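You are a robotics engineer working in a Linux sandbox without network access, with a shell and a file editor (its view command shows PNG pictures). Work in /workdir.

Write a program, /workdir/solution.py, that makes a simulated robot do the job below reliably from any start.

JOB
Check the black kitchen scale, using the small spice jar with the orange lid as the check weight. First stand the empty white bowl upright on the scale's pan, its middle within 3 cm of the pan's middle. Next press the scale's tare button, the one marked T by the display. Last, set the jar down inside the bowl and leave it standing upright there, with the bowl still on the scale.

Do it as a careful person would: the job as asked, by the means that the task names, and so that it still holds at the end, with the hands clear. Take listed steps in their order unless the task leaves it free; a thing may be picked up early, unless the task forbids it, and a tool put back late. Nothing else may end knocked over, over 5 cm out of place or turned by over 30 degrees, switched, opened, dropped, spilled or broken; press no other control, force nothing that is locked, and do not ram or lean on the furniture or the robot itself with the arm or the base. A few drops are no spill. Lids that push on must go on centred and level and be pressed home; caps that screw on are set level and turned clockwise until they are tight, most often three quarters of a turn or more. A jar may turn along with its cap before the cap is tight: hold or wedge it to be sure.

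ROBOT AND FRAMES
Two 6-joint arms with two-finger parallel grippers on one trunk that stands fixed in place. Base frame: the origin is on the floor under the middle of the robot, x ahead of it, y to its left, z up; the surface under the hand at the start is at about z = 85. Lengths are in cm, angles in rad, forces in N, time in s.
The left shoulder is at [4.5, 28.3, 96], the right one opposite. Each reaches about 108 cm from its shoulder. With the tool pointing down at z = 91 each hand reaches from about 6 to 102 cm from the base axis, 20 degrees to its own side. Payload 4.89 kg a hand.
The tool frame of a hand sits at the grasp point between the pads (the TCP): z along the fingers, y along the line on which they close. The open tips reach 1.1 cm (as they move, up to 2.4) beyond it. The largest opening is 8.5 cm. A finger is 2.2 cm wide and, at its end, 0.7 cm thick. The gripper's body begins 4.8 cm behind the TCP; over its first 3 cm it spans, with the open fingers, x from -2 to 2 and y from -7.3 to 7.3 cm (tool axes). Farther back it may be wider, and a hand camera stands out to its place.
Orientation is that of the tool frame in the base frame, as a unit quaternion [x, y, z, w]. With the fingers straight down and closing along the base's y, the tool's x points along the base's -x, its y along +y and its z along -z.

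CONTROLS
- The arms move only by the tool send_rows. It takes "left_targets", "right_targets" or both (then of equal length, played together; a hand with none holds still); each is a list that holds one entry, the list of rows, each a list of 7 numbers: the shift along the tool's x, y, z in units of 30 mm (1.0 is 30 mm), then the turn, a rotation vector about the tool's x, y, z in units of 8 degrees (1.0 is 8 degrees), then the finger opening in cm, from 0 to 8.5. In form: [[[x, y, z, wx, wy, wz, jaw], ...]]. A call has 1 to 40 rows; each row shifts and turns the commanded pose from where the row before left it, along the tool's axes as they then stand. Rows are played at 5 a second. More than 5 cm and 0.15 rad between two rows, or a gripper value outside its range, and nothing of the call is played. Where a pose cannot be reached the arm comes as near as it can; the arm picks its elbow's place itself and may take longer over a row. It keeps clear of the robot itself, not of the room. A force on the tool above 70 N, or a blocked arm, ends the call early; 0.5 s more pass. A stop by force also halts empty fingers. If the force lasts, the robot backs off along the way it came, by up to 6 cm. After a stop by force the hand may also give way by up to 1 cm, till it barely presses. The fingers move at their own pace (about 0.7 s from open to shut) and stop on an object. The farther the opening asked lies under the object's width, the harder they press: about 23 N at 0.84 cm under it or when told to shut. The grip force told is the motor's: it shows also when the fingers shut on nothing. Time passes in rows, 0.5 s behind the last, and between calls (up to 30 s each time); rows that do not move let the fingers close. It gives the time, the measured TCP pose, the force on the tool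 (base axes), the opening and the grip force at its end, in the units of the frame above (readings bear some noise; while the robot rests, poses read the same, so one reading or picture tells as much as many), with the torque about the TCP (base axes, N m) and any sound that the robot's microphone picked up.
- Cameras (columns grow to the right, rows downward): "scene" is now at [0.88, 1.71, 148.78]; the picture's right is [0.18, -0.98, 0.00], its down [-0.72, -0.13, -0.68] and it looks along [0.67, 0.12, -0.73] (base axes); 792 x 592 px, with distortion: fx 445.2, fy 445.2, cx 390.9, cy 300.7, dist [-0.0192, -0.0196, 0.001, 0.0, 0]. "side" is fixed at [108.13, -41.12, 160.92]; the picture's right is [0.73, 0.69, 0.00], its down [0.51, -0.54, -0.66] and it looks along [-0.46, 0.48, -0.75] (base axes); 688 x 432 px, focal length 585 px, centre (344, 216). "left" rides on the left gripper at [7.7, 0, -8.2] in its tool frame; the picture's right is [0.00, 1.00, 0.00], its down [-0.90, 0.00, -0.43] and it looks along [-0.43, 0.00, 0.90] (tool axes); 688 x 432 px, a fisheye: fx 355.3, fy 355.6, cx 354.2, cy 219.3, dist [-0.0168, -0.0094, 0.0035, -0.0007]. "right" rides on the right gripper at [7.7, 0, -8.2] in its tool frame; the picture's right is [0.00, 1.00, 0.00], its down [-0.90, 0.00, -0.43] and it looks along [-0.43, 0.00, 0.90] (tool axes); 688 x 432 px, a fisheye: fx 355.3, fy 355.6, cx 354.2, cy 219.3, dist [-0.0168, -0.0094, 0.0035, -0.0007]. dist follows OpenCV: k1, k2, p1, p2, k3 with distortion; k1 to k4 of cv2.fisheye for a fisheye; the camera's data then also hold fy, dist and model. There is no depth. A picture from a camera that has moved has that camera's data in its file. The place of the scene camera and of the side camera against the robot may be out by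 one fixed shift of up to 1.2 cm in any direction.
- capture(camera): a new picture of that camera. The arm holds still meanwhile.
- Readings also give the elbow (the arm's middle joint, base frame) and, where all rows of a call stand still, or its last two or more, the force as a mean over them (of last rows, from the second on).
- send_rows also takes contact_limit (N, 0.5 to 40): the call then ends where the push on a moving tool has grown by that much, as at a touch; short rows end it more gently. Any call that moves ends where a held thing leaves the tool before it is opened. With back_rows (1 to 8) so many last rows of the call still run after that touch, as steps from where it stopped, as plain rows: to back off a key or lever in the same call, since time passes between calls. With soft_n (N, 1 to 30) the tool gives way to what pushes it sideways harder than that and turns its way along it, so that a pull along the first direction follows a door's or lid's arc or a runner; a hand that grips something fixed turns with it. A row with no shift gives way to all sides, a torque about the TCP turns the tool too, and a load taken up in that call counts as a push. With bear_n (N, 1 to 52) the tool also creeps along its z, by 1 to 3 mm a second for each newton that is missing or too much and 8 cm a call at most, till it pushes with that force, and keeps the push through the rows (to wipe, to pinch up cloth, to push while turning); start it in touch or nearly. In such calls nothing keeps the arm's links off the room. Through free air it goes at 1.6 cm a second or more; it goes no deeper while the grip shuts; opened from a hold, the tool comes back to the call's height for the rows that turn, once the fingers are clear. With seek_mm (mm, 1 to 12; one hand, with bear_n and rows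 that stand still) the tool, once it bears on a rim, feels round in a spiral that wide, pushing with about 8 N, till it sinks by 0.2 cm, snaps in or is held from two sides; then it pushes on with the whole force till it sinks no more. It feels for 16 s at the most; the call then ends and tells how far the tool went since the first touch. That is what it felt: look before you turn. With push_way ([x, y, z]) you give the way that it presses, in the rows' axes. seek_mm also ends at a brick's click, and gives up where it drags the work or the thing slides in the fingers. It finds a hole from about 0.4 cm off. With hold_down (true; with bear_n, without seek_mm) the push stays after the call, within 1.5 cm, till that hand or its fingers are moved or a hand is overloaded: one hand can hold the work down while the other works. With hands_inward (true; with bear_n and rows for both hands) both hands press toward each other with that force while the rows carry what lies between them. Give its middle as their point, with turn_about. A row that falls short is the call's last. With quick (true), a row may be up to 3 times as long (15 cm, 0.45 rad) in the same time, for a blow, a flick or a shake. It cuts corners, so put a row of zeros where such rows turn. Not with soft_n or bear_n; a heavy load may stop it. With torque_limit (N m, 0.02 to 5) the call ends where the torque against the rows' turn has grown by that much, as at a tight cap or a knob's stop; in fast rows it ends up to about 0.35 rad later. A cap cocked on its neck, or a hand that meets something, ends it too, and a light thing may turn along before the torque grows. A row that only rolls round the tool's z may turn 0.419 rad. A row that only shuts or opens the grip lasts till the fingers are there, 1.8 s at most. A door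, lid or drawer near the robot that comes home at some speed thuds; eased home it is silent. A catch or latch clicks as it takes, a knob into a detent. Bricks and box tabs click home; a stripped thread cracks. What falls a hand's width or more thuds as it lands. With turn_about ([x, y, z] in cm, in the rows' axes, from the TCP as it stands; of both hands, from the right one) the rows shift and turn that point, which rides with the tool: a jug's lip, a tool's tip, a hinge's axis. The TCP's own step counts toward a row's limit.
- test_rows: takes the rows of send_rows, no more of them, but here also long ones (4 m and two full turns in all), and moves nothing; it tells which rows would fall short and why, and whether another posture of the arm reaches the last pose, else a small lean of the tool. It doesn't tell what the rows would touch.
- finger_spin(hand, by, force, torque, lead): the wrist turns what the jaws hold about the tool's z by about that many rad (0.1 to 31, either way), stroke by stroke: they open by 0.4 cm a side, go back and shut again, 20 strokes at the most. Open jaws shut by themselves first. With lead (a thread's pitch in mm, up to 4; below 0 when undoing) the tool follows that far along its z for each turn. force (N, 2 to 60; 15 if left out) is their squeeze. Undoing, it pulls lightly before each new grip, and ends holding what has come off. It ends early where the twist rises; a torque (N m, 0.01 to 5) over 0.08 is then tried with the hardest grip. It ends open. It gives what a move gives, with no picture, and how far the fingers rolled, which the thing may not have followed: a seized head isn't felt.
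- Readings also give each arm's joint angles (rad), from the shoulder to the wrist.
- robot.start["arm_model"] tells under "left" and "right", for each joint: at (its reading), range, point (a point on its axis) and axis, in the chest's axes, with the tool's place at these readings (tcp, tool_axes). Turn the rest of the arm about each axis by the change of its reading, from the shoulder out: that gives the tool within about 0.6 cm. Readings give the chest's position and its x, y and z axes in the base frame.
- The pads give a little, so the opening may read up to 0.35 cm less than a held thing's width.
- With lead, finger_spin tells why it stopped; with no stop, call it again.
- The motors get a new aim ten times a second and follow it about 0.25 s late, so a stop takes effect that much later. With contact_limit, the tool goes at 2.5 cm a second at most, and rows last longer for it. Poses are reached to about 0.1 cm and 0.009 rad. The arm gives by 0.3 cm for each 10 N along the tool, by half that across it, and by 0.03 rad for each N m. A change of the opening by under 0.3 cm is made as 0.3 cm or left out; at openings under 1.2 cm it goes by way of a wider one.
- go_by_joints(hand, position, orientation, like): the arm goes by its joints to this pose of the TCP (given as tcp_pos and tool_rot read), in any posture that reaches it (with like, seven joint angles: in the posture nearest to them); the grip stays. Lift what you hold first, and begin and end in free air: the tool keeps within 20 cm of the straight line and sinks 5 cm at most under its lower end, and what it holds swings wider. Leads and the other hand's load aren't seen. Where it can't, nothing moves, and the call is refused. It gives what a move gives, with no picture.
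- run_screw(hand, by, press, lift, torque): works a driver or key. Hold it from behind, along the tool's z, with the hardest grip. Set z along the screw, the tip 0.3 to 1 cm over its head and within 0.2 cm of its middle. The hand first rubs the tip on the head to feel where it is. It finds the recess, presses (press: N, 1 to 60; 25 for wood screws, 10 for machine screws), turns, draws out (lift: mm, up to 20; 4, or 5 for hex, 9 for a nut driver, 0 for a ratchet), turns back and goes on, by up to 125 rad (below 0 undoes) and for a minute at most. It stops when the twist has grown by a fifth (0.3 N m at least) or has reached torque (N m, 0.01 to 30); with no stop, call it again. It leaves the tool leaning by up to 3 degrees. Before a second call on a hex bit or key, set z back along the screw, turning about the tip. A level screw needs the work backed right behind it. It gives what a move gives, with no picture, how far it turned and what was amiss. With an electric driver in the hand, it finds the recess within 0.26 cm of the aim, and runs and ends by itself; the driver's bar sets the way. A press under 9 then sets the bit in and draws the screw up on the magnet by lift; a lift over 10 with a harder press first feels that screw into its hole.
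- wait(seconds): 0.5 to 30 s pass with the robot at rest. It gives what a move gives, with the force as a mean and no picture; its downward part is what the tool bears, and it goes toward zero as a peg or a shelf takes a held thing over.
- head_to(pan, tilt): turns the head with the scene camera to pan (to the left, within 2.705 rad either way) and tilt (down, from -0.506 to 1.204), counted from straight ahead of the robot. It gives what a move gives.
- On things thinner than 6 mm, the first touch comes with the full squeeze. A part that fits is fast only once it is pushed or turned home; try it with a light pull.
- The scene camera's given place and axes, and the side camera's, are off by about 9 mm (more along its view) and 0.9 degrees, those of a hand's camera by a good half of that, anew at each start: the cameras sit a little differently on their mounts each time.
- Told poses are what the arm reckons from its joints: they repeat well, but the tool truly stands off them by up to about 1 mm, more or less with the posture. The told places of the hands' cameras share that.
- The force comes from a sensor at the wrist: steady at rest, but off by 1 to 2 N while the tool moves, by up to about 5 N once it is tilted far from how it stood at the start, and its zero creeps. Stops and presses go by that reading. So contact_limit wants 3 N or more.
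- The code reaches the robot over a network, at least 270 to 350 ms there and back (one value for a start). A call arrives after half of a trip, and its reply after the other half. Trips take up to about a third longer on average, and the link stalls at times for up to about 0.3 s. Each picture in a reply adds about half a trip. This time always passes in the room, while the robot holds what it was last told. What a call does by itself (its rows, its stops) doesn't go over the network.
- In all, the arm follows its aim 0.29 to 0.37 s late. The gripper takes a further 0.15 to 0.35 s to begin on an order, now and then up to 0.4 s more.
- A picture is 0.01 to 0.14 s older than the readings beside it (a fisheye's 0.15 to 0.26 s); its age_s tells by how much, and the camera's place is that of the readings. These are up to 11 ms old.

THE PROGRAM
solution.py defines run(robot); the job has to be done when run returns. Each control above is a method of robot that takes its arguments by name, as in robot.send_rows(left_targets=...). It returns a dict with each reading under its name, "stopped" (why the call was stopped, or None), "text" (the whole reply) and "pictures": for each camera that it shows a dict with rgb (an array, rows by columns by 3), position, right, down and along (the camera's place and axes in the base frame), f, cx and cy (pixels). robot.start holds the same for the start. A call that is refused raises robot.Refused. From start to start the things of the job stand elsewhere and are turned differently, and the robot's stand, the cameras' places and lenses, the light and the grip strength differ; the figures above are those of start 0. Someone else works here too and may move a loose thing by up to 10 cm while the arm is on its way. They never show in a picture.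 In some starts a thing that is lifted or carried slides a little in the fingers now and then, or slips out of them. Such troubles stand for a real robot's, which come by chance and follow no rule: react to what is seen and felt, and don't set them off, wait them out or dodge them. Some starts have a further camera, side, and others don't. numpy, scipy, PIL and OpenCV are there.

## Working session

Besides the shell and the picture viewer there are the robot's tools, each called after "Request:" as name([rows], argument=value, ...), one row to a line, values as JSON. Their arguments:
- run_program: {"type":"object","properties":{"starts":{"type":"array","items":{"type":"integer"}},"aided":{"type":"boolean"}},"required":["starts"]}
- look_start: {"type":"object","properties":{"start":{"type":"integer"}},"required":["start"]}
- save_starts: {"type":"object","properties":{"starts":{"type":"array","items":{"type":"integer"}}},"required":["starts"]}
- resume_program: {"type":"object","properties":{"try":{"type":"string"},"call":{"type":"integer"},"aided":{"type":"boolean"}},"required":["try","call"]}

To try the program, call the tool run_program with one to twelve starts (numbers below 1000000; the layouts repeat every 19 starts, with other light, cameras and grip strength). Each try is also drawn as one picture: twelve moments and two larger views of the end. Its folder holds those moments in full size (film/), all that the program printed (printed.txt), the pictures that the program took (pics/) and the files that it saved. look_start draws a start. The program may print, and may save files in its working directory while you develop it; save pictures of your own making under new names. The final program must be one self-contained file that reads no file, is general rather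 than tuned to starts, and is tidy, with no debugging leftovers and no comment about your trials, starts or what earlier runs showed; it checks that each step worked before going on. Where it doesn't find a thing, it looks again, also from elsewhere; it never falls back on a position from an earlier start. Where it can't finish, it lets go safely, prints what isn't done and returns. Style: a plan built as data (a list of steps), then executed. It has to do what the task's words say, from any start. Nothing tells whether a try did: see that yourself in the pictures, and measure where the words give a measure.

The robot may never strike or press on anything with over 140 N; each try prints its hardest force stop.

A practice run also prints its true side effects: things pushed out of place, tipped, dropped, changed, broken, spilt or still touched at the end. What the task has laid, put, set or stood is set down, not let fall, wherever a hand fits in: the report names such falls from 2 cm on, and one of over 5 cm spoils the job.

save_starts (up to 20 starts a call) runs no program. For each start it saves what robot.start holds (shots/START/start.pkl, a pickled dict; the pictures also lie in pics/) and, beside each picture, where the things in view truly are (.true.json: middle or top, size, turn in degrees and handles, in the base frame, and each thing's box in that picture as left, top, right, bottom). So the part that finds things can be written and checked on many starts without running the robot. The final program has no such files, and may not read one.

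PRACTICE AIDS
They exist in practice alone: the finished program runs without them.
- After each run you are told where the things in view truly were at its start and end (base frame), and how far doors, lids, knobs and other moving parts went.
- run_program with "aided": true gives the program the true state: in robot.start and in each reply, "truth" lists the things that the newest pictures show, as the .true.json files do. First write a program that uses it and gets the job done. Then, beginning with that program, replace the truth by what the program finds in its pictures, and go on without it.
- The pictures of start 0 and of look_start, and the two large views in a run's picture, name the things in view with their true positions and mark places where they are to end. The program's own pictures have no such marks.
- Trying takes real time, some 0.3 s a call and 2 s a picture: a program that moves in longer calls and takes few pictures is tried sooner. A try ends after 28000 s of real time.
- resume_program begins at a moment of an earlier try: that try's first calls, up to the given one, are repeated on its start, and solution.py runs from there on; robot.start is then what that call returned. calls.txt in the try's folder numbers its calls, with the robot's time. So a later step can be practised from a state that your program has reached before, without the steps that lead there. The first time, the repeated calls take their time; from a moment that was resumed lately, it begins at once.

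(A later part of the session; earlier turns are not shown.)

Request:
run_program(starts=[1,2,4,5,6,7,8,9,10,11], aided=true)

```text
start 1: the program ran to its end; ended at 171 s after 73 calls; force stops 0; side effects: none; picture: runs/005_start1/film.png
truly, at the start (base frame, cm): cereal bowl middle [73.5, -10.9, 88.4], turned 128.0 degrees; kitchen scale pan top [84.2, 16.4, 86.8], turned -45.0 degrees; kitchen scale tare button middle [80.8, 5.1, 86.9], slid to -0.0 (shut 0.0, open 0.2); spice jar middle [56.0, 15.9, 90.0], turned 138.0 degrees; cereal bowl top [73.5, -10.9, 85.8], turned 128.0 degrees; lid middle [56.0, 15.9, 94.4], turned 138.0 degrees; apple middle [75.9, 36.3, 88.3], turned -135.0 degrees; kitchen scale middle [82.9, 15.1, 85.9], turned -45.0 degrees
truly, at the end (base frame, cm): cereal bowl middle [84.6, 17.5, 90.2], turned 125.0 degrees; kitchen scale pan top [84.2, 16.4, 86.8], turned -45.0 degrees; kitchen scale tare button middle [80.8, 5.1, 86.9], slid to -0.0 (shut 0.0, open 0.2); spice jar middle [84.5, 17.7, 92.6], turned 138.0 degrees; cereal bowl top [84.6, 17.5, 87.6], turned 125.0 degrees; lid middle [84.5, 17.7, 97.0], turned 138.0 degrees; kitchen scale middle [82.9, 15.1, 85.9], turned -45.0 degrees; apple middle [75.9, 36.3, 88.3], turned -135.0 degrees
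truly, parts that move: kitchen scale tare button slides from 0 (shut) to 2 (open) mm: -0 at the start, -0 to 0.9 on the way, -0 at the end
stand the bowl on the pan: the bowl is not where it was

start 2: the program ran to its end; ended at 132 s after 61 calls; force stops 0; side effects: none; picture: runs/005_start2/film.png
truly, at the start (base frame, cm): cereal bowl middle [72.6, 47.0, 88.4], turned 98.0 degrees; kitchen scale pan top [53.0, 48.3, 86.8], turned 0.0 degrees; kitchen scale tare button middle [58.5, 37.9, 86.9], slid to -0.0 (shut 0.0, open 0.2); spice jar middle [34.0, 42.1, 90.0], turned -96.0 degrees; cereal bowl top [72.6, 47.0, 85.8], turned 98.0 degrees; lid middle [34.0, 42.1, 94.4], turned -96.0 degrees; apple middle [33.0, 56.5, 88.3], turned -90.0 degrees; kitchen scale middle [53.0, 46.5, 85.9], turned 0.0 degrees
truly, at the end (base frame, cm): cereal bowl middle [63.6, 52.6, 89.6], turned 91.0 degrees; kitchen scale pan top [53.0, 48.3, 86.8], turned 0.0 degrees; kitchen scale tare button middle [58.5, 37.9, 86.9], slid to -0.0 (shut 0.0, open 0.2); spice jar middle [52.6, 49.1, 91.8], turned -89.0 degrees; cereal bowl top [62.4, 52.6, 87.3], turned 91.0 degrees; lid middle [52.6, 49.1, 96.2], turned -89.0 degrees; kitchen scale middle [53.0, 46.5, 85.9], turned 0.0 degrees; apple middle [33.0, 56.5, 88.3], turned -90.0 degrees
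truly, parts that move: kitchen scale tare button slides from 0 (shut) to 2 (open) mm: -0 at the start, -0 to 1.7 on the way, -0 at the end; top drawer slides from 0 (shut) to 475 (open) mm: 0 at the start, 0 to 0 on the way, 0 at the end

start 4: the program ran to its end; ended at 147 s after 65 calls; force stops 0; side effects: none; picture: runs/005_start4/film.png
truly, at the start (base frame, cm): cereal bowl middle [73.0, -6.9, 88.4], turned -54.0 degrees; kitchen scale pan top [85.8, 18.0, 86.8], turned -45.0 degrees; kitchen scale tare button middle [82.4, 6.7, 86.9], slid to -0.0 (shut 0.0, open 0.2); spice jar middle [72.9, 28.5, 90.0], turned 19.0 degrees; cereal bowl top [73.0, -6.9, 85.8], turned -54.0 degrees; lid middle [72.9, 28.5, 94.4], turned 19.0 degrees; apple middle [77.5, 37.9, 88.3], turned -135.0 degrees; kitchen scale middle [84.6, 16.7, 85.9], turned -45.0 degrees
truly, at the end (base frame, cm): cereal bowl middle [86.7, 18.8, 90.2], turned -55.0 degrees; kitchen scale pan top [85.8, 18.0, 86.8], turned -45.0 degrees; kitchen scale tare button middle [82.4, 6.7, 86.9], slid to -0.0 (shut 0.0, open 0.2); spice jar middle [86.4, 18.8, 92.6], turned -12.0 degrees; cereal bowl top [86.7, 18.8, 87.6], turned -55.0 degrees; lid middle [86.4, 18.8, 97.0], turned -12.0 degrees; kitchen scale middle [84.6, 16.7, 85.9], turned -45.0 degrees; apple middle [77.5, 37.9, 88.3], turned -135.0 degrees
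truly, parts that move: kitchen scale tare button slides from 0 (shut) to 2 (open) mm: -0 at the start, -0 to 1.1 on the way, -0 at the end

start 5: the program ran to its end; ended at 151 s after 76 calls; force stops 0; side effects: none; picture: runs/005_start5/film.png
truly, at the start (base frame, cm): cereal bowl middle [89.4, -5.9, 88.4], turned -24.0 degrees; kitchen scale pan top [77.5, 9.6, 86.8], turned -45.0 degrees; kitchen scale tare button middle [74.0, -1.6, 86.9], slid to -0.0 (shut 0.0, open 0.2); spice jar middle [58.7, -3.1, 90.0], turned -171.0 degrees; cereal bowl top [89.4, -5.9, 85.8], turned -24.0 degrees; lid middle [58.7, -3.1, 94.4], turned -171.0 degrees; apple middle [69.2, 29.6, 88.3], turned -135.0 degrees; side plate middle [95.5, -46.0, 92.0], turned -135.0 degrees; kitchen scale middle [76.2, 8.3, 85.9], turned -45.0 degrees
truly, at the end (base frame, cm): cereal bowl middle [77.9, 10.7, 90.2], turned -26.0 degrees; kitchen scale pan top [77.5, 9.6, 86.8], turned -45.0 degrees; kitchen scale tare button middle [74.0, -1.6, 86.9], slid to -0.0 (shut 0.0, open 0.2); spice jar middle [58.7, -3.1, 90.0], turned -171.0 degrees; cereal bowl top [77.9, 10.7, 87.6], turned -26.0 degrees; lid middle [58.7, -3.1, 94.4], turned -171.0 degrees; kitchen scale middle [76.2, 8.3, 85.9], turned -45.0 degrees; apple middle [69.2, 29.6, 88.3], turned -135.0 degrees
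truly, parts that move: kitchen scale tare button slides from 0 (shut) to 2 (open) mm: -0 at the start, -0 to 1.4 on the way, -0 at the end; top drawer slides from 0 (shut) to 475 (open) mm: 0 at the start, 0 to 0 on the way, 0 at the end
stand the jar in the bowl: the jar is not where it was
stand the jar in the bowl: the jar is not where it was
stand the jar in the bowl: the jar is not where it was
stand the jar in the bowl: the jar is not where it was
Not done: stand the jar in the bowl

start 6: the program ran to its end; ended at 138 s after 66 calls; force stops 0; side effects: none; picture: runs/005_start6/film.png
truly, at the start (base frame, cm): cereal bowl middle [75.7, -23.3, 88.4], turned -135.0 degrees; kitchen scale pan top [69.9, -3.7, 86.8], turned -45.0 degrees; kitchen scale tare button middle [66.4, -14.9, 86.9], slid to -0.0 (shut 0.0, open 0.2); spice jar middle [43.8, 3.3, 90.0], turned -7.0 degrees; cereal bowl top [75.7, -23.3, 85.8], turned -135.0 degrees; lid middle [43.8, 3.3, 94.4], turned -7.0 degrees; apple middle [61.5, 16.3, 88.3], turned -135.0 degrees; kitchen scale middle [68.6, -4.9, 85.9], turned -45.0 degrees
truly, at the end (base frame, cm): cereal bowl middle [70.0, -2.7, 90.2], turned -139.0 degrees; kitchen scale pan top [69.9, -3.7, 86.8], turned -45.0 degrees; kitchen scale tare button middle [66.4, -14.9, 86.9], slid to -0.0 (shut 0.0, open 0.2); spice jar middle [70.0, -2.8, 92.6], turned -23.0 degrees; cereal bowl top [70.0, -2.7, 87.6], turned -139.0 degrees; lid middle [70.0, -2.8, 97.0], turned -23.0 degrees; kitchen scale middle [68.6, -4.9, 85.9], turned -45.0 degrees; apple middle [61.5, 16.3, 88.3], turned -135.0 degrees
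truly, parts that move: kitchen scale tare button slides from 0 (shut) to 2 (open) mm: -0 at the start, -0 to 1.1 on the way, -0 at the end; top drawer slides from 0 (shut) to 475 (open) mm: 0 at the start, 0 to 0 on the way, 0 at the end; second drawer slides from 0 (shut) to 475 (open) mm: 0 at the start, 0 to 0 on the way, 0 at the end
stand the bowl on the pan: the bowl is not where it was

start 7: the program ran to its end; ended at 126 s after 61 calls; force stops 0; side effects: none; picture: runs/005_start7/film.png
truly, at the start (base frame, cm): cereal bowl middle [85.7, -10.7, 88.4], turned 165.0 degrees; kitchen scale pan top [72.8, 4.9, 86.8], turned -45.0 degrees; kitchen scale tare button middle [69.3, -6.4, 86.9], slid to -0.0 (shut 0.0, open 0.2); spice jar middle [56.3, 13.7, 90.0], turned 150.0 degrees; cereal bowl top [85.7, -10.7, 85.8], turned 165.0 degrees; lid middle [56.3, 13.7, 94.4], turned 150.0 degrees; apple middle [64.4, 24.8, 88.3], turned -135.0 degrees; kitchen scale middle [71.5, 3.6, 85.9], turned -45.0 degrees
truly, at the end (base frame, cm): cereal bowl middle [72.9, 6.4, 90.2], turned 161.0 degrees; kitchen scale pan top [72.8, 4.9, 86.8], turned -45.0 degrees; kitchen scale tare button middle [69.3, -6.4, 86.9], slid to -0.0 (shut 0.0, open 0.2); spice jar middle [73.1, 6.1, 92.6], turned 149.0 degrees; cereal bowl top [72.9, 6.4, 87.6], turned 161.0 degrees; lid middle [73.1, 6.1, 97.0], turned 149.0 degrees; kitchen scale middle [71.5, 3.6, 85.9], turned -45.0 degrees; apple middle [64.4, 24.8, 88.3], turned -135.0 degrees
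truly, parts that move: kitchen scale tare button slides from 0 (shut) to 2 (open) mm: -0 at the start, -0 to 1.3 on the way, -0 at the end; top drawer slides from 0 (shut) to 475 (open) mm: 0 at the start, 0 to 0 on the way, 0 at the end; second drawer slides from 0 (shut) to 475 (open) mm: 0 at the start, 0 to 0 on the way, 0 at the end

start 8: the program ran to its end; ended at 144 s after 68 calls; force stops 0; side effects: none; picture: runs/005_start8/film.png
truly, at the start (base frame, cm): cereal bowl middle [79.1, -18.4, 88.4], turned -137.0 degrees; kitchen scale pan top [75.6, 7.7, 86.8], turned -45.0 degrees; kitchen scale tare button middle [72.1, -3.5, 86.9], slid to -0.0 (shut 0.0, open 0.2); spice jar middle [53.8, 19.6, 90.0], turned 45.0 degrees; cereal bowl top [79.1, -18.4, 85.8], turned -137.0 degrees; lid middle [53.8, 19.6, 94.4], turned 45.0 degrees; apple middle [67.2, 27.6, 88.3], turned -135.0 degrees; kitchen scale middle [74.3, 6.4, 85.9], turned -45.0 degrees
truly, at the end (base frame, cm): cereal bowl middle [75.7, 8.6, 90.2], turned -139.0 degrees; kitchen scale pan top [75.6, 7.7, 86.8], turned -45.0 degrees; kitchen scale tare button middle [72.1, -3.5, 86.9], slid to -0.0 (shut 0.0, open 0.2); spice jar middle [75.3, 8.3, 92.6], turned 30.0 degrees; cereal bowl top [75.7, 8.6, 87.6], turned -139.0 degrees; lid middle [75.3, 8.3, 97.0], turned 30.0 degrees; kitchen scale middle [74.3, 6.4, 85.9], turned -45.0 degrees; apple middle [67.2, 27.6, 88.3], turned -135.0 degrees
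truly, parts that move: kitchen scale tare button slides from 0 (shut) to 2 (open) mm: -0 at the start, -0 to 1.6 on the way, -0 at the end; top drawer slides from 0 (shut) to 475 (open) mm: 0 at the start, 0 to 0 on the way, 0 at the end
stand the bowl on the pan: the bowl is not where it was

start 9: the program ran to its end; ended at 165 s after 80 calls; force stops 0; side effects: none; picture: runs/005_start9/film.png
truly, at the start (base frame, cm): cereal bowl middle [92.1, -5.0, 88.4], turned 25.0 degrees; kitchen scale pan top [75.4, 7.6, 86.8], turned -45.0 degrees; kitchen scale tare button middle [72.0, -3.7, 86.9], slid to -0.0 (shut 0.0, open 0.2); spice jar middle [52.0, 6.1, 90.0], turned 46.0 degrees; cereal bowl top [92.1, -5.0, 85.8], turned 25.0 degrees; lid middle [52.0, 6.1, 94.4], turned 46.0 degrees; apple middle [67.1, 27.5, 88.3], turned -135.0 degrees; side plate middle [91.9, -49.5, 92.0], turned -135.0 degrees; kitchen scale middle [74.2, 6.3, 85.9], turned -45.0 degrees
truly, at the end (base frame, cm): cereal bowl middle [75.5, 8.6, 90.2], turned 23.0 degrees; kitchen scale pan top [75.4, 7.6, 86.8], turned -45.0 degrees; kitchen scale tare button middle [72.0, -3.7, 86.9], slid to -0.0 (shut 0.0, open 0.2); spice jar middle [75.1, 8.3, 92.6], turned 47.0 degrees; cereal bowl top [75.5, 8.6, 87.6], turned 23.0 degrees; lid middle [75.1, 8.3, 97.0], turned 47.0 degrees; kitchen scale middle [74.2, 6.3, 85.9], turned -45.0 degrees; apple middle [67.1, 27.5, 88.3], turned -135.0 degrees
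truly, parts that move: kitchen scale tare button slides from 0 (shut) to 2 (open) mm: -0 at the start, -0 to 1.5 on the way, -0 at the end; top drawer slides from 0 (shut) to 475 (open) mm: 0 at the start, 0 to 0 on the way, 0 at the end
stand the bowl on the pan: the check failed

start 10: the program crashed; ended at 142 s after 73 calls; force stops 0; side effects: spice jar/cap on the floor; spice jar broken; spice jar/cap was pushed out of place; picture: runs/005_start10/film.png
truly, at the start (base frame, cm): cereal bowl middle [78.4, -17.9, 88.4], turned 140.0 degrees; kitchen scale pan top [69.7, 1.9, 86.8], turned -45.0 degrees; kitchen scale tare button middle [66.3, -9.4, 86.9], slid to -0.0 (shut 0.0, open 0.2); spice jar middle [58.1, 8.7, 90.0], turned 175.0 degrees; cereal bowl top [78.4, -17.9, 85.8], turned 140.0 degrees; lid middle [58.1, 8.7, 94.4], turned 175.0 degrees; apple middle [61.4, 21.8, 88.3], turned -135.0 degrees; kitchen scale middle [68.4, 0.6, 85.9], turned -45.0 degrees; side plate middle [91.9, -49.5, 92.0], turned -135.0 degrees
truly, at the end (base frame, cm): cereal bowl middle [69.4, 2.7, 90.2], turned 141.0 degrees; kitchen scale pan top [69.7, 1.9, 86.8], turned -45.0 degrees; kitchen scale tare button middle [66.3, -9.4, 86.9], slid to -0.0 (shut 0.0, open 0.2); spice jar middle [-1033.0, -2199.6, -5998.0], turned 38.0 degrees; cereal bowl top [69.4, 2.7, 87.6], turned 141.0 degrees; kitchen scale middle [68.4, 0.6, 85.9], turned -45.0 degrees; apple middle [61.4, 21.9, 88.3], turned -135.0 degrees
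truly, parts that move: kitchen scale tare button slides from 0 (shut) to 2 (open) mm: -0 at the start, -0 to 1.6 on the way, -0 at the end; top drawer slides from 0 (shut) to 475 (open) mm: 0 at the start, 0 to 0 on the way, 0 at the end; second drawer slides from 0 (shut) to 475 (open) mm: 0 at the start, 0 to 0 on the way, 0 at the end
stand the jar in the bowl: stopped in row 1 (right hand): the held thing left the tool; the commanded pose is now the measured one
stand the jar in the bowl: not found: jar
Traceback (most recent call last):
  File "solution.py", line 1018, in run
    _run(_Proxy(robot))
    ~~~~^^^^^^^^^^^^^^^
  File "solution.py", line 954, in run
    if not carry_out(job, step):
           ~~~~~~~~~^^^^^^^^^^^
  File "solution.py", line 941, in carry_out
    step.act(job)
    ~~~~~~~~^^^^^
  File "solution.py", line 896, in move_jar
    take, put = self.take_jar()
                ~~~~~~~~~~~~~^^
  File "solution.py", line 873, in take_jar
    self.use(self.plan_jar()[0])
             ~~~~~~~~~~~~~^^
  File "solution.py", line 868, in plan_jar
    (take_cost, take), (put_cost, put) = best(self.jar, TOP_Z, "jar"), best(self.bowl, floor_z, "bowl")
                                         ~~~~^^^^^^^^^^^^^^^^^^^^^^^^
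  File "solution.py", line 864, in best
    poses = [Pose(at_height(place, z + JAR_GRIP_HEIGHT), yaw, pitch) for yaw in yaws]
                  ~~~~~~~~~^^^^^^^^^^^^^^^^^^^^^^^^^^^^
  File "solution.py", line 54, in at_height
    return np.concatenate([points, np.broadcast_to(z, points.shape[:-1])[..., None]], -1)
           ~~~~~~~~~~~~~~^^^^^^^^^^^^^^^^^^^^^^^^^^^^^^^^^^^^^^^^^^^^^^^^^^^^^^^^^^^^^^^^
ValueError: zero-dimensional arrays cannot be concatenated

start 11: the program ran to its end; ended at 139 s after 68 calls; force stops 0; side effects: none; picture: runs/005_start11/film.png
truly, at the start (base frame, cm): cereal bowl middle [79.2, -19.8, 88.4], turned -135.0 degrees; kitchen scale pan top [73.4, -0.1, 86.8], turned -45.0 degrees; kitchen scale tare button middle [69.9, -11.4, 86.9], slid to -0.0 (shut 0.0, open 0.2); spice jar middle [62.3, 8.7, 90.0], turned 166.0 degrees; cereal bowl top [79.2, -19.8, 85.8], turned -135.0 degrees; lid middle [62.3, 8.7, 94.4], turned 166.0 degrees; apple middle [65.1, 19.8, 88.3], turned -135.0 degrees; kitchen scale middle [72.1, -1.4, 85.9], turned -45.0 degrees
truly, at the end (base frame, cm): cereal bowl middle [73.2, 1.1, 90.2], turned -137.0 degrees; kitchen scale pan top [73.4, -0.1, 86.8], turned -45.0 degrees; kitchen scale tare button middle [69.9, -11.4, 86.9], slid to -0.0 (shut 0.0, open 0.2); spice jar middle [73.3, 0.9, 92.6], turned 76.0 degrees; cereal bowl top [73.2, 1.1, 87.6], turned -137.0 degrees; lid middle [73.3, 0.9, 97.0], turned 76.0 degrees; kitchen scale middle [72.1, -1.4, 85.9], turned -45.0 degrees; apple middle [65.1, 19.8, 88.3], turned -135.0 degrees
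truly, parts that move: kitchen scale tare button slides from 0 (shut) to 2 (open) mm: -0 at the start, -0 to 1.1 on the way, -0 at the end; top drawer slides from 0 (shut) to 475 (open) mm: 0 at the start, 0 to 0 on the way, 0 at the end; second drawer slides from 0 (shut) to 475 (open) mm: 0 at the start, 0 to 0 on the way, 0 at the end
stand the bowl on the pan: the bowl is not where it was
```

```bash
cd /workdir/runs; ls 005_start2; echo; tail -32 005_start2/trace.txt | cut -c1-190; echo ....; grep -A14 'Done: press' 005_start5/trace.txt | cut -c1-170; echo ....; grep -A24 'Done: press' 005_start10/trace.txt | cut -c1-190
```

```text
calls.txt
film
film.png
pics
printed.txt
rec.pkl
solution.py
trace.txt

    display_text_width 2.9000000000000004
Done: press the tare button
    plan move the jar left [array([34.56, 41.78, 92.2 ,  0.52,  0.3 ,  0.  ]), array([53.51, 49.66, 94.8 ,  0.79,  0.3 ,  0.  ])] costs [4.6, 999.0]
  #39 t91.7 l n14 cl [34.73, 41.77, 106.96] F [0.5, -0.1, -0.2] T [0.04, 0.05, -0.01] op 8.53 0.1 j 2.164 0.005  
  #40 cap left [('cereal', [53.4, 49.6, 90.2], 0), ('spice ', [34.0, 42.1, 90.0], 0)]
    spot jar r14 [34.15 42.2 ] score 1.00 err 0.18
    plan move the jar left [array([34.15, 42.2 , 92.2 ,  0.52,  0.3 ,  0.  ]), array([53.51, 49.66, 94.8 ,  0.79,  0.3 ,  0.  ])] costs [4.6, 999.0]
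  #41 t95.2 l n5 cl [34.11, 42.26, 101.25] F [-0.7, -0.1, 0.3] T [0.03, -0.09, -0.02] op 8.03 0.0 j 2.48 0.028  
  #42 cap left [('cereal', [53.4, 49.6, 90.2], 0), ('spice ', [34.0, 42.1, 90.0], 0)]
    spot jar r13 [34.3  42.27] score 1.00 err 0.34
  #43 t98.4 l n8 cl4.0 [34.28, 42.3, 97.66] F [-0.5, 0.5, 0.2] T [-0.07, -0.08, -0.06] op 8.03 0.0 j 2.567 0.033  
  #44 cap left [('cereal', [53.4, 49.6, 90.2], 0), ('spice ', [34.0, 42.1, 90.0], 0)]
    spot jar r13 [34.47 42.38] score 0.97 err 0.54
  #45 t102.2 l n11 cl4.0 [34.47, 42.4, 92.22] F [-0.5, 0.3, -0.1] T [0.0, -0.1, -0.04] op 8.03 0.0 j 2.691 0.021  
  #46 cap left [('cereal', [53.4, 49.6, 90.2], 0), ('spice ', [34.0, 42.1, 90.0], 0)]
    spot jar r13 [34.4  42.41] score 0.72 err 0.51
  #47 t105.4 l n3 cl [34.47, 42.41, 92.24] F [-0.6, 0.2, 0.5] T [0.02, -0.11, -0.04] op 4.23 37.7 j 2.691 0.023  
  #48 t108.2 l n9 cl [34.44, 42.37, 102.72] F [-0.6, 0.0, -1.4] T [0.02, -0.13, -0.04] op 3.89 39.1 j 2.442 0.021  
  #49 cap left [('cereal', [53.4, 49.6, 90.2], 0), ('spice ', [33.8, 42.2, 97.3], 2)]
  #50 t112.9 l n14 cl [53.47, 49.75, 102.78] F [-1.2, -0.2, -0.7] T [0.02, -0.13, -0.05] op 3.83 37.7 j 2.093 0.386  
  #51 cap left [('cereal', [61.2, 52.5, 90.2], 4), ('spice ', [52.7, 49.3, 97.4], 3)]
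  #52 t117.0 l n14 cl4.0 [53.56, 49.6, 97.26] F [-0.5, 0.2, 1.2] T [-0.03, -0.07, -0.04] op 3.83 38.4 j 2.185 0.389  stopped in row 14 (left hand): the force on the tool changed by as much a
  #53 cap left [('cereal', [64.2, 52.6, 89.8], 43), ('spice ', [52.8, 49.1, 91.9], 3)]
  #54 t119.1 l n24 cl4.0 [53.55, 49.59, 97.26] F [-0.7, 0.3, 1.0] T [0.0, -0.13, -0.06] op 3.83 37.9 j 2.185 0.389  stopped in row 4 (left hand): the force on the tool changed by as much as 
  #55 cap left [('cereal', [63.6, 52.6, 89.6], 27), ('spice ', [52.8, 49.1, 91.9], 3)]
  #56 t121.8 l n3 cl [53.55, 49.59, 97.26] F [-0.4, -0.1, 0.2] T [0.03, -0.07, -0.04] op 7.05 0.1 j 2.185 0.389  
  #57 t124.7 l n9 cl [53.5, 49.58, 107.22] F [-0.4, -0.1, 0.0] T [0.05, -0.09, -0.04] op 7.05 0.0 j 2.002 0.391  
  #58 t127.4 l n6 cl [48.32, 47.23, 111.18] F [-0.3, 0.5, -0.3] T [-0.05, -0.07, -0.06] op 8.53 0.0 j 2.014 -0.003  
  #59 cap left [('cereal', [63.6, 52.6, 89.6], 27), ('spice ', [52.6, 49.1, 91.8], 0)]
  #60 t131.2 l n11 cl [52.84, 43.92, 111.18] F [-0.4, 0.1, 0.7] T [-0.02, -0.07, -0.02] op 8.53 0.2 j 1.791 1.229  
  #61 cap left [('cereal', [63.6, 52.6, 89.6], 27), ('spice ', [52.6, 49.1, 91.8], 0)]
Done: stand the jar in the bowl
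....
Done: press the tare button
    plan move the jar right [array([58.65, -4.92, 92.2 ,  0.52,  0.3 ,  0.  ]), array([78.08, 10.48, 94.8 ,  0.52,  0.3 ,  0.  ])] costs [3.1, 4.5]
  #41 t89.9 r n8 cl [58.82, -4.79, 107.0] F [-0.5, -0.3, -0.3] T [0.05, -0.08, -0.01] op 8.53 0.0 j 1.347 -0.007  
  #42 cap right [('cereal', [77.9, 10.7, 90.2], 0), ('spice ', [58.7, -3.1, 90.0], 0)]
    spot jar r14 [58.92 -3.25] score 1.00 err 0.27
    plan move the jar right [array([58.92, -3.25, 92.2 ,  0.52,  0.3 ,  0.  ]), array([78.08, 10.48, 94.8 ,  0.52,  0.3 ,  0.  ])] costs [3.0, 4.5]
  #43 t93.3 r n6 cl [58.95, -3.24, 101.25] F [-1.2, -0.8, -0.8] T [0.14, -0.18, 0.0] op 8.02 0.2 j 1.703 -0.099  
  #44 cap right [('cereal', [77.9, 10.7, 90.2], 0), ('spice ', [58.7, -3.1, 90.0], 0)]
    spot jar r13 [59.06 -3.23] score 1.00 err 0.38
  #45 t96.3 r n8 cl4.0 [59.01, -3.23, 97.65] F [-1.6, -0.9, -0.7] T [0.14, -0.23, -0.02] op 8.02 0.0 j 1.754 -0.108  
  #46 cap right [('cereal', [77.9, 10.7, 90.2], 0), ('spice ', [58.7, -3.1, 90.0], 0)]
    spot jar r13 [59.36 -2.98] score 0.92 err 0.67
  #47 t99.9 r n11 cl4.0 [59.44, -3.11, 92.21] F [-0.9, -0.4, -0.7] T [0.07, -0.13, -0.01] op 8.02 0.1 j 1.81 -0.101  
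  #48 cap right [('cereal', [77.9, 10.7, 90.2], 0), ('spice ', [58.7, -3.1, 90.0], 0)]
    spot jar r13 [58.64 -3.27] score 0.65 err 0.18
....
Done: press the tare button
    plan move the jar right [array([58.82,  7.94, 92.2 , -0.52,  0.  ,  0.  ]), array([69.36,  2.54, 94.8 ,  0.52,  0.  ,  0.  ])] costs [4.6, 0.3]
  #39 t84.2 r n8 cl [59.0, 8.21, 106.96] F [-0.2, -0.5, -0.5] T [0.08, -0.01, 0.0] op 8.53 0.1 j 1.033 0.003  
  #40 cap right [('cereal', [69.4, 2.7, 90.2], 0), ('spice ', [58.1, 8.7, 90.0], 0)]
    spot jar r14 [58.08  8.62] score 1.00 err 0.08
    plan move the jar right [array([58.08,  8.62, 92.2 , -0.26,  0.  ,  0.  ]), array([69.36,  2.54, 94.8 ,  0.52,  0.  ,  0.  ])] costs [4.5, 0.2]
  #41 t88.1 r n9 cl [58.1, 8.61, 101.25] F [0.0, -0.4, 0.2] T [0.05, 0.0, 0.0] op 8.04 0.1 j 1.173 0.845  
  #42 cap right [('cereal', [69.4, 2.7, 90.2], 0), ('spice ', [58.1, 8.7, 90.0], 0)]
    spot jar r13 [58.22  8.52] score 1.00 err 0.21
  #43 t91.2 r n8 cl4.0 [58.25, 8.47, 97.75] F [0.2, -0.4, -0.1] T [0.05, 0.03, -0.01] op 8.04 0.1 j 1.234 0.841  
  #44 cap right [('cereal', [69.4, 2.7, 90.2], 0), ('spice ', [58.1, 8.7, 90.0], 0)]
    spot jar r13 [58.34  8.54] score 1.00 err 0.29
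  #45 t95.1 r n12 cl4.0 [58.37, 8.59, 92.16] F [0.0, -0.7, 0.0] T [0.09, 0.0, -0.01] op 8.04 0.1 j 1.312 0.852  
  #46 cap right [('cereal', [69.4, 2.7, 90.2], 0), ('spice ', [58.1, 8.7, 90.0], 0)]
    spot jar r13 [58.57  8.51] score 0.97 err 0.50
  #47 t98.4 r n3 cl [58.37, 8.6, 92.19] F [0.1, -0.3, 0.4] T [0.04, -0.01, -0.02] op 4.2 35.8 j 1.312 0.852  
  #48 t101.2 r n9 cl [58.35, 8.53, 102.85] F [-0.2, -0.2, -0.8] T [0.03, -0.05, -0.03] op 3.84 1.7 j 1.136 0.84 ['heard: thud'] 
  #49 cap right [('cereal', [69.4, 2.7, 90.2], 0), ('spice ', [58.6, 15.1, 89.6], 50)]
  #50 t102.5 r n9 cl [58.55, 8.38, 102.85] F [0.2, 0.0, -0.4] T [0.0, 0.01, -0.03] op 0.0 28.9 j 1.134 0.826  stopped in row 1 (right hand): the held thing left the tool; the commanded pose 
stand the jar in the bowl: stopped in row 1 (right hand): the held thing left the tool; the commanded pose is now the measured one
  #51 t104.5 r n3 cl [58.55, 8.38, 102.84] F [0.1, -0.1, -0.3] T [0.02, 0.0, -0.02] op 3.0 0.0 j 1.134 0.826 ['heard: crash, thud'] 
  #52 t106.4 r n5 cl [58.53, 8.39, 107.85] F [-0.2, -0.1, -0.3] T [0.01, -0.03, -0.05] op 3.0 0.0 j 1.019 0.826  
    plan move the jar right [array([58.34,  8.54, 92.2 , -0.26,  0.  ,  0.  ]), array([69.36,  2.54, 94.8 ,  0.52,  0.  ,  0.  ])] costs [4.5, 0.2]
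  #53 t110.0 r n9 cl [58.5, 8.82, 107.0] F [0.1, -0.1, 0.0] T [0.01, 0.01, -0.01] op 8.48 0.0 j 1.031 -0.002  
  #54 cap right [('cereal', [69.4, 2.7, 90.2], 0), ('spice ', [-1033.0, -2199.6, -5998.0], 66)]
```

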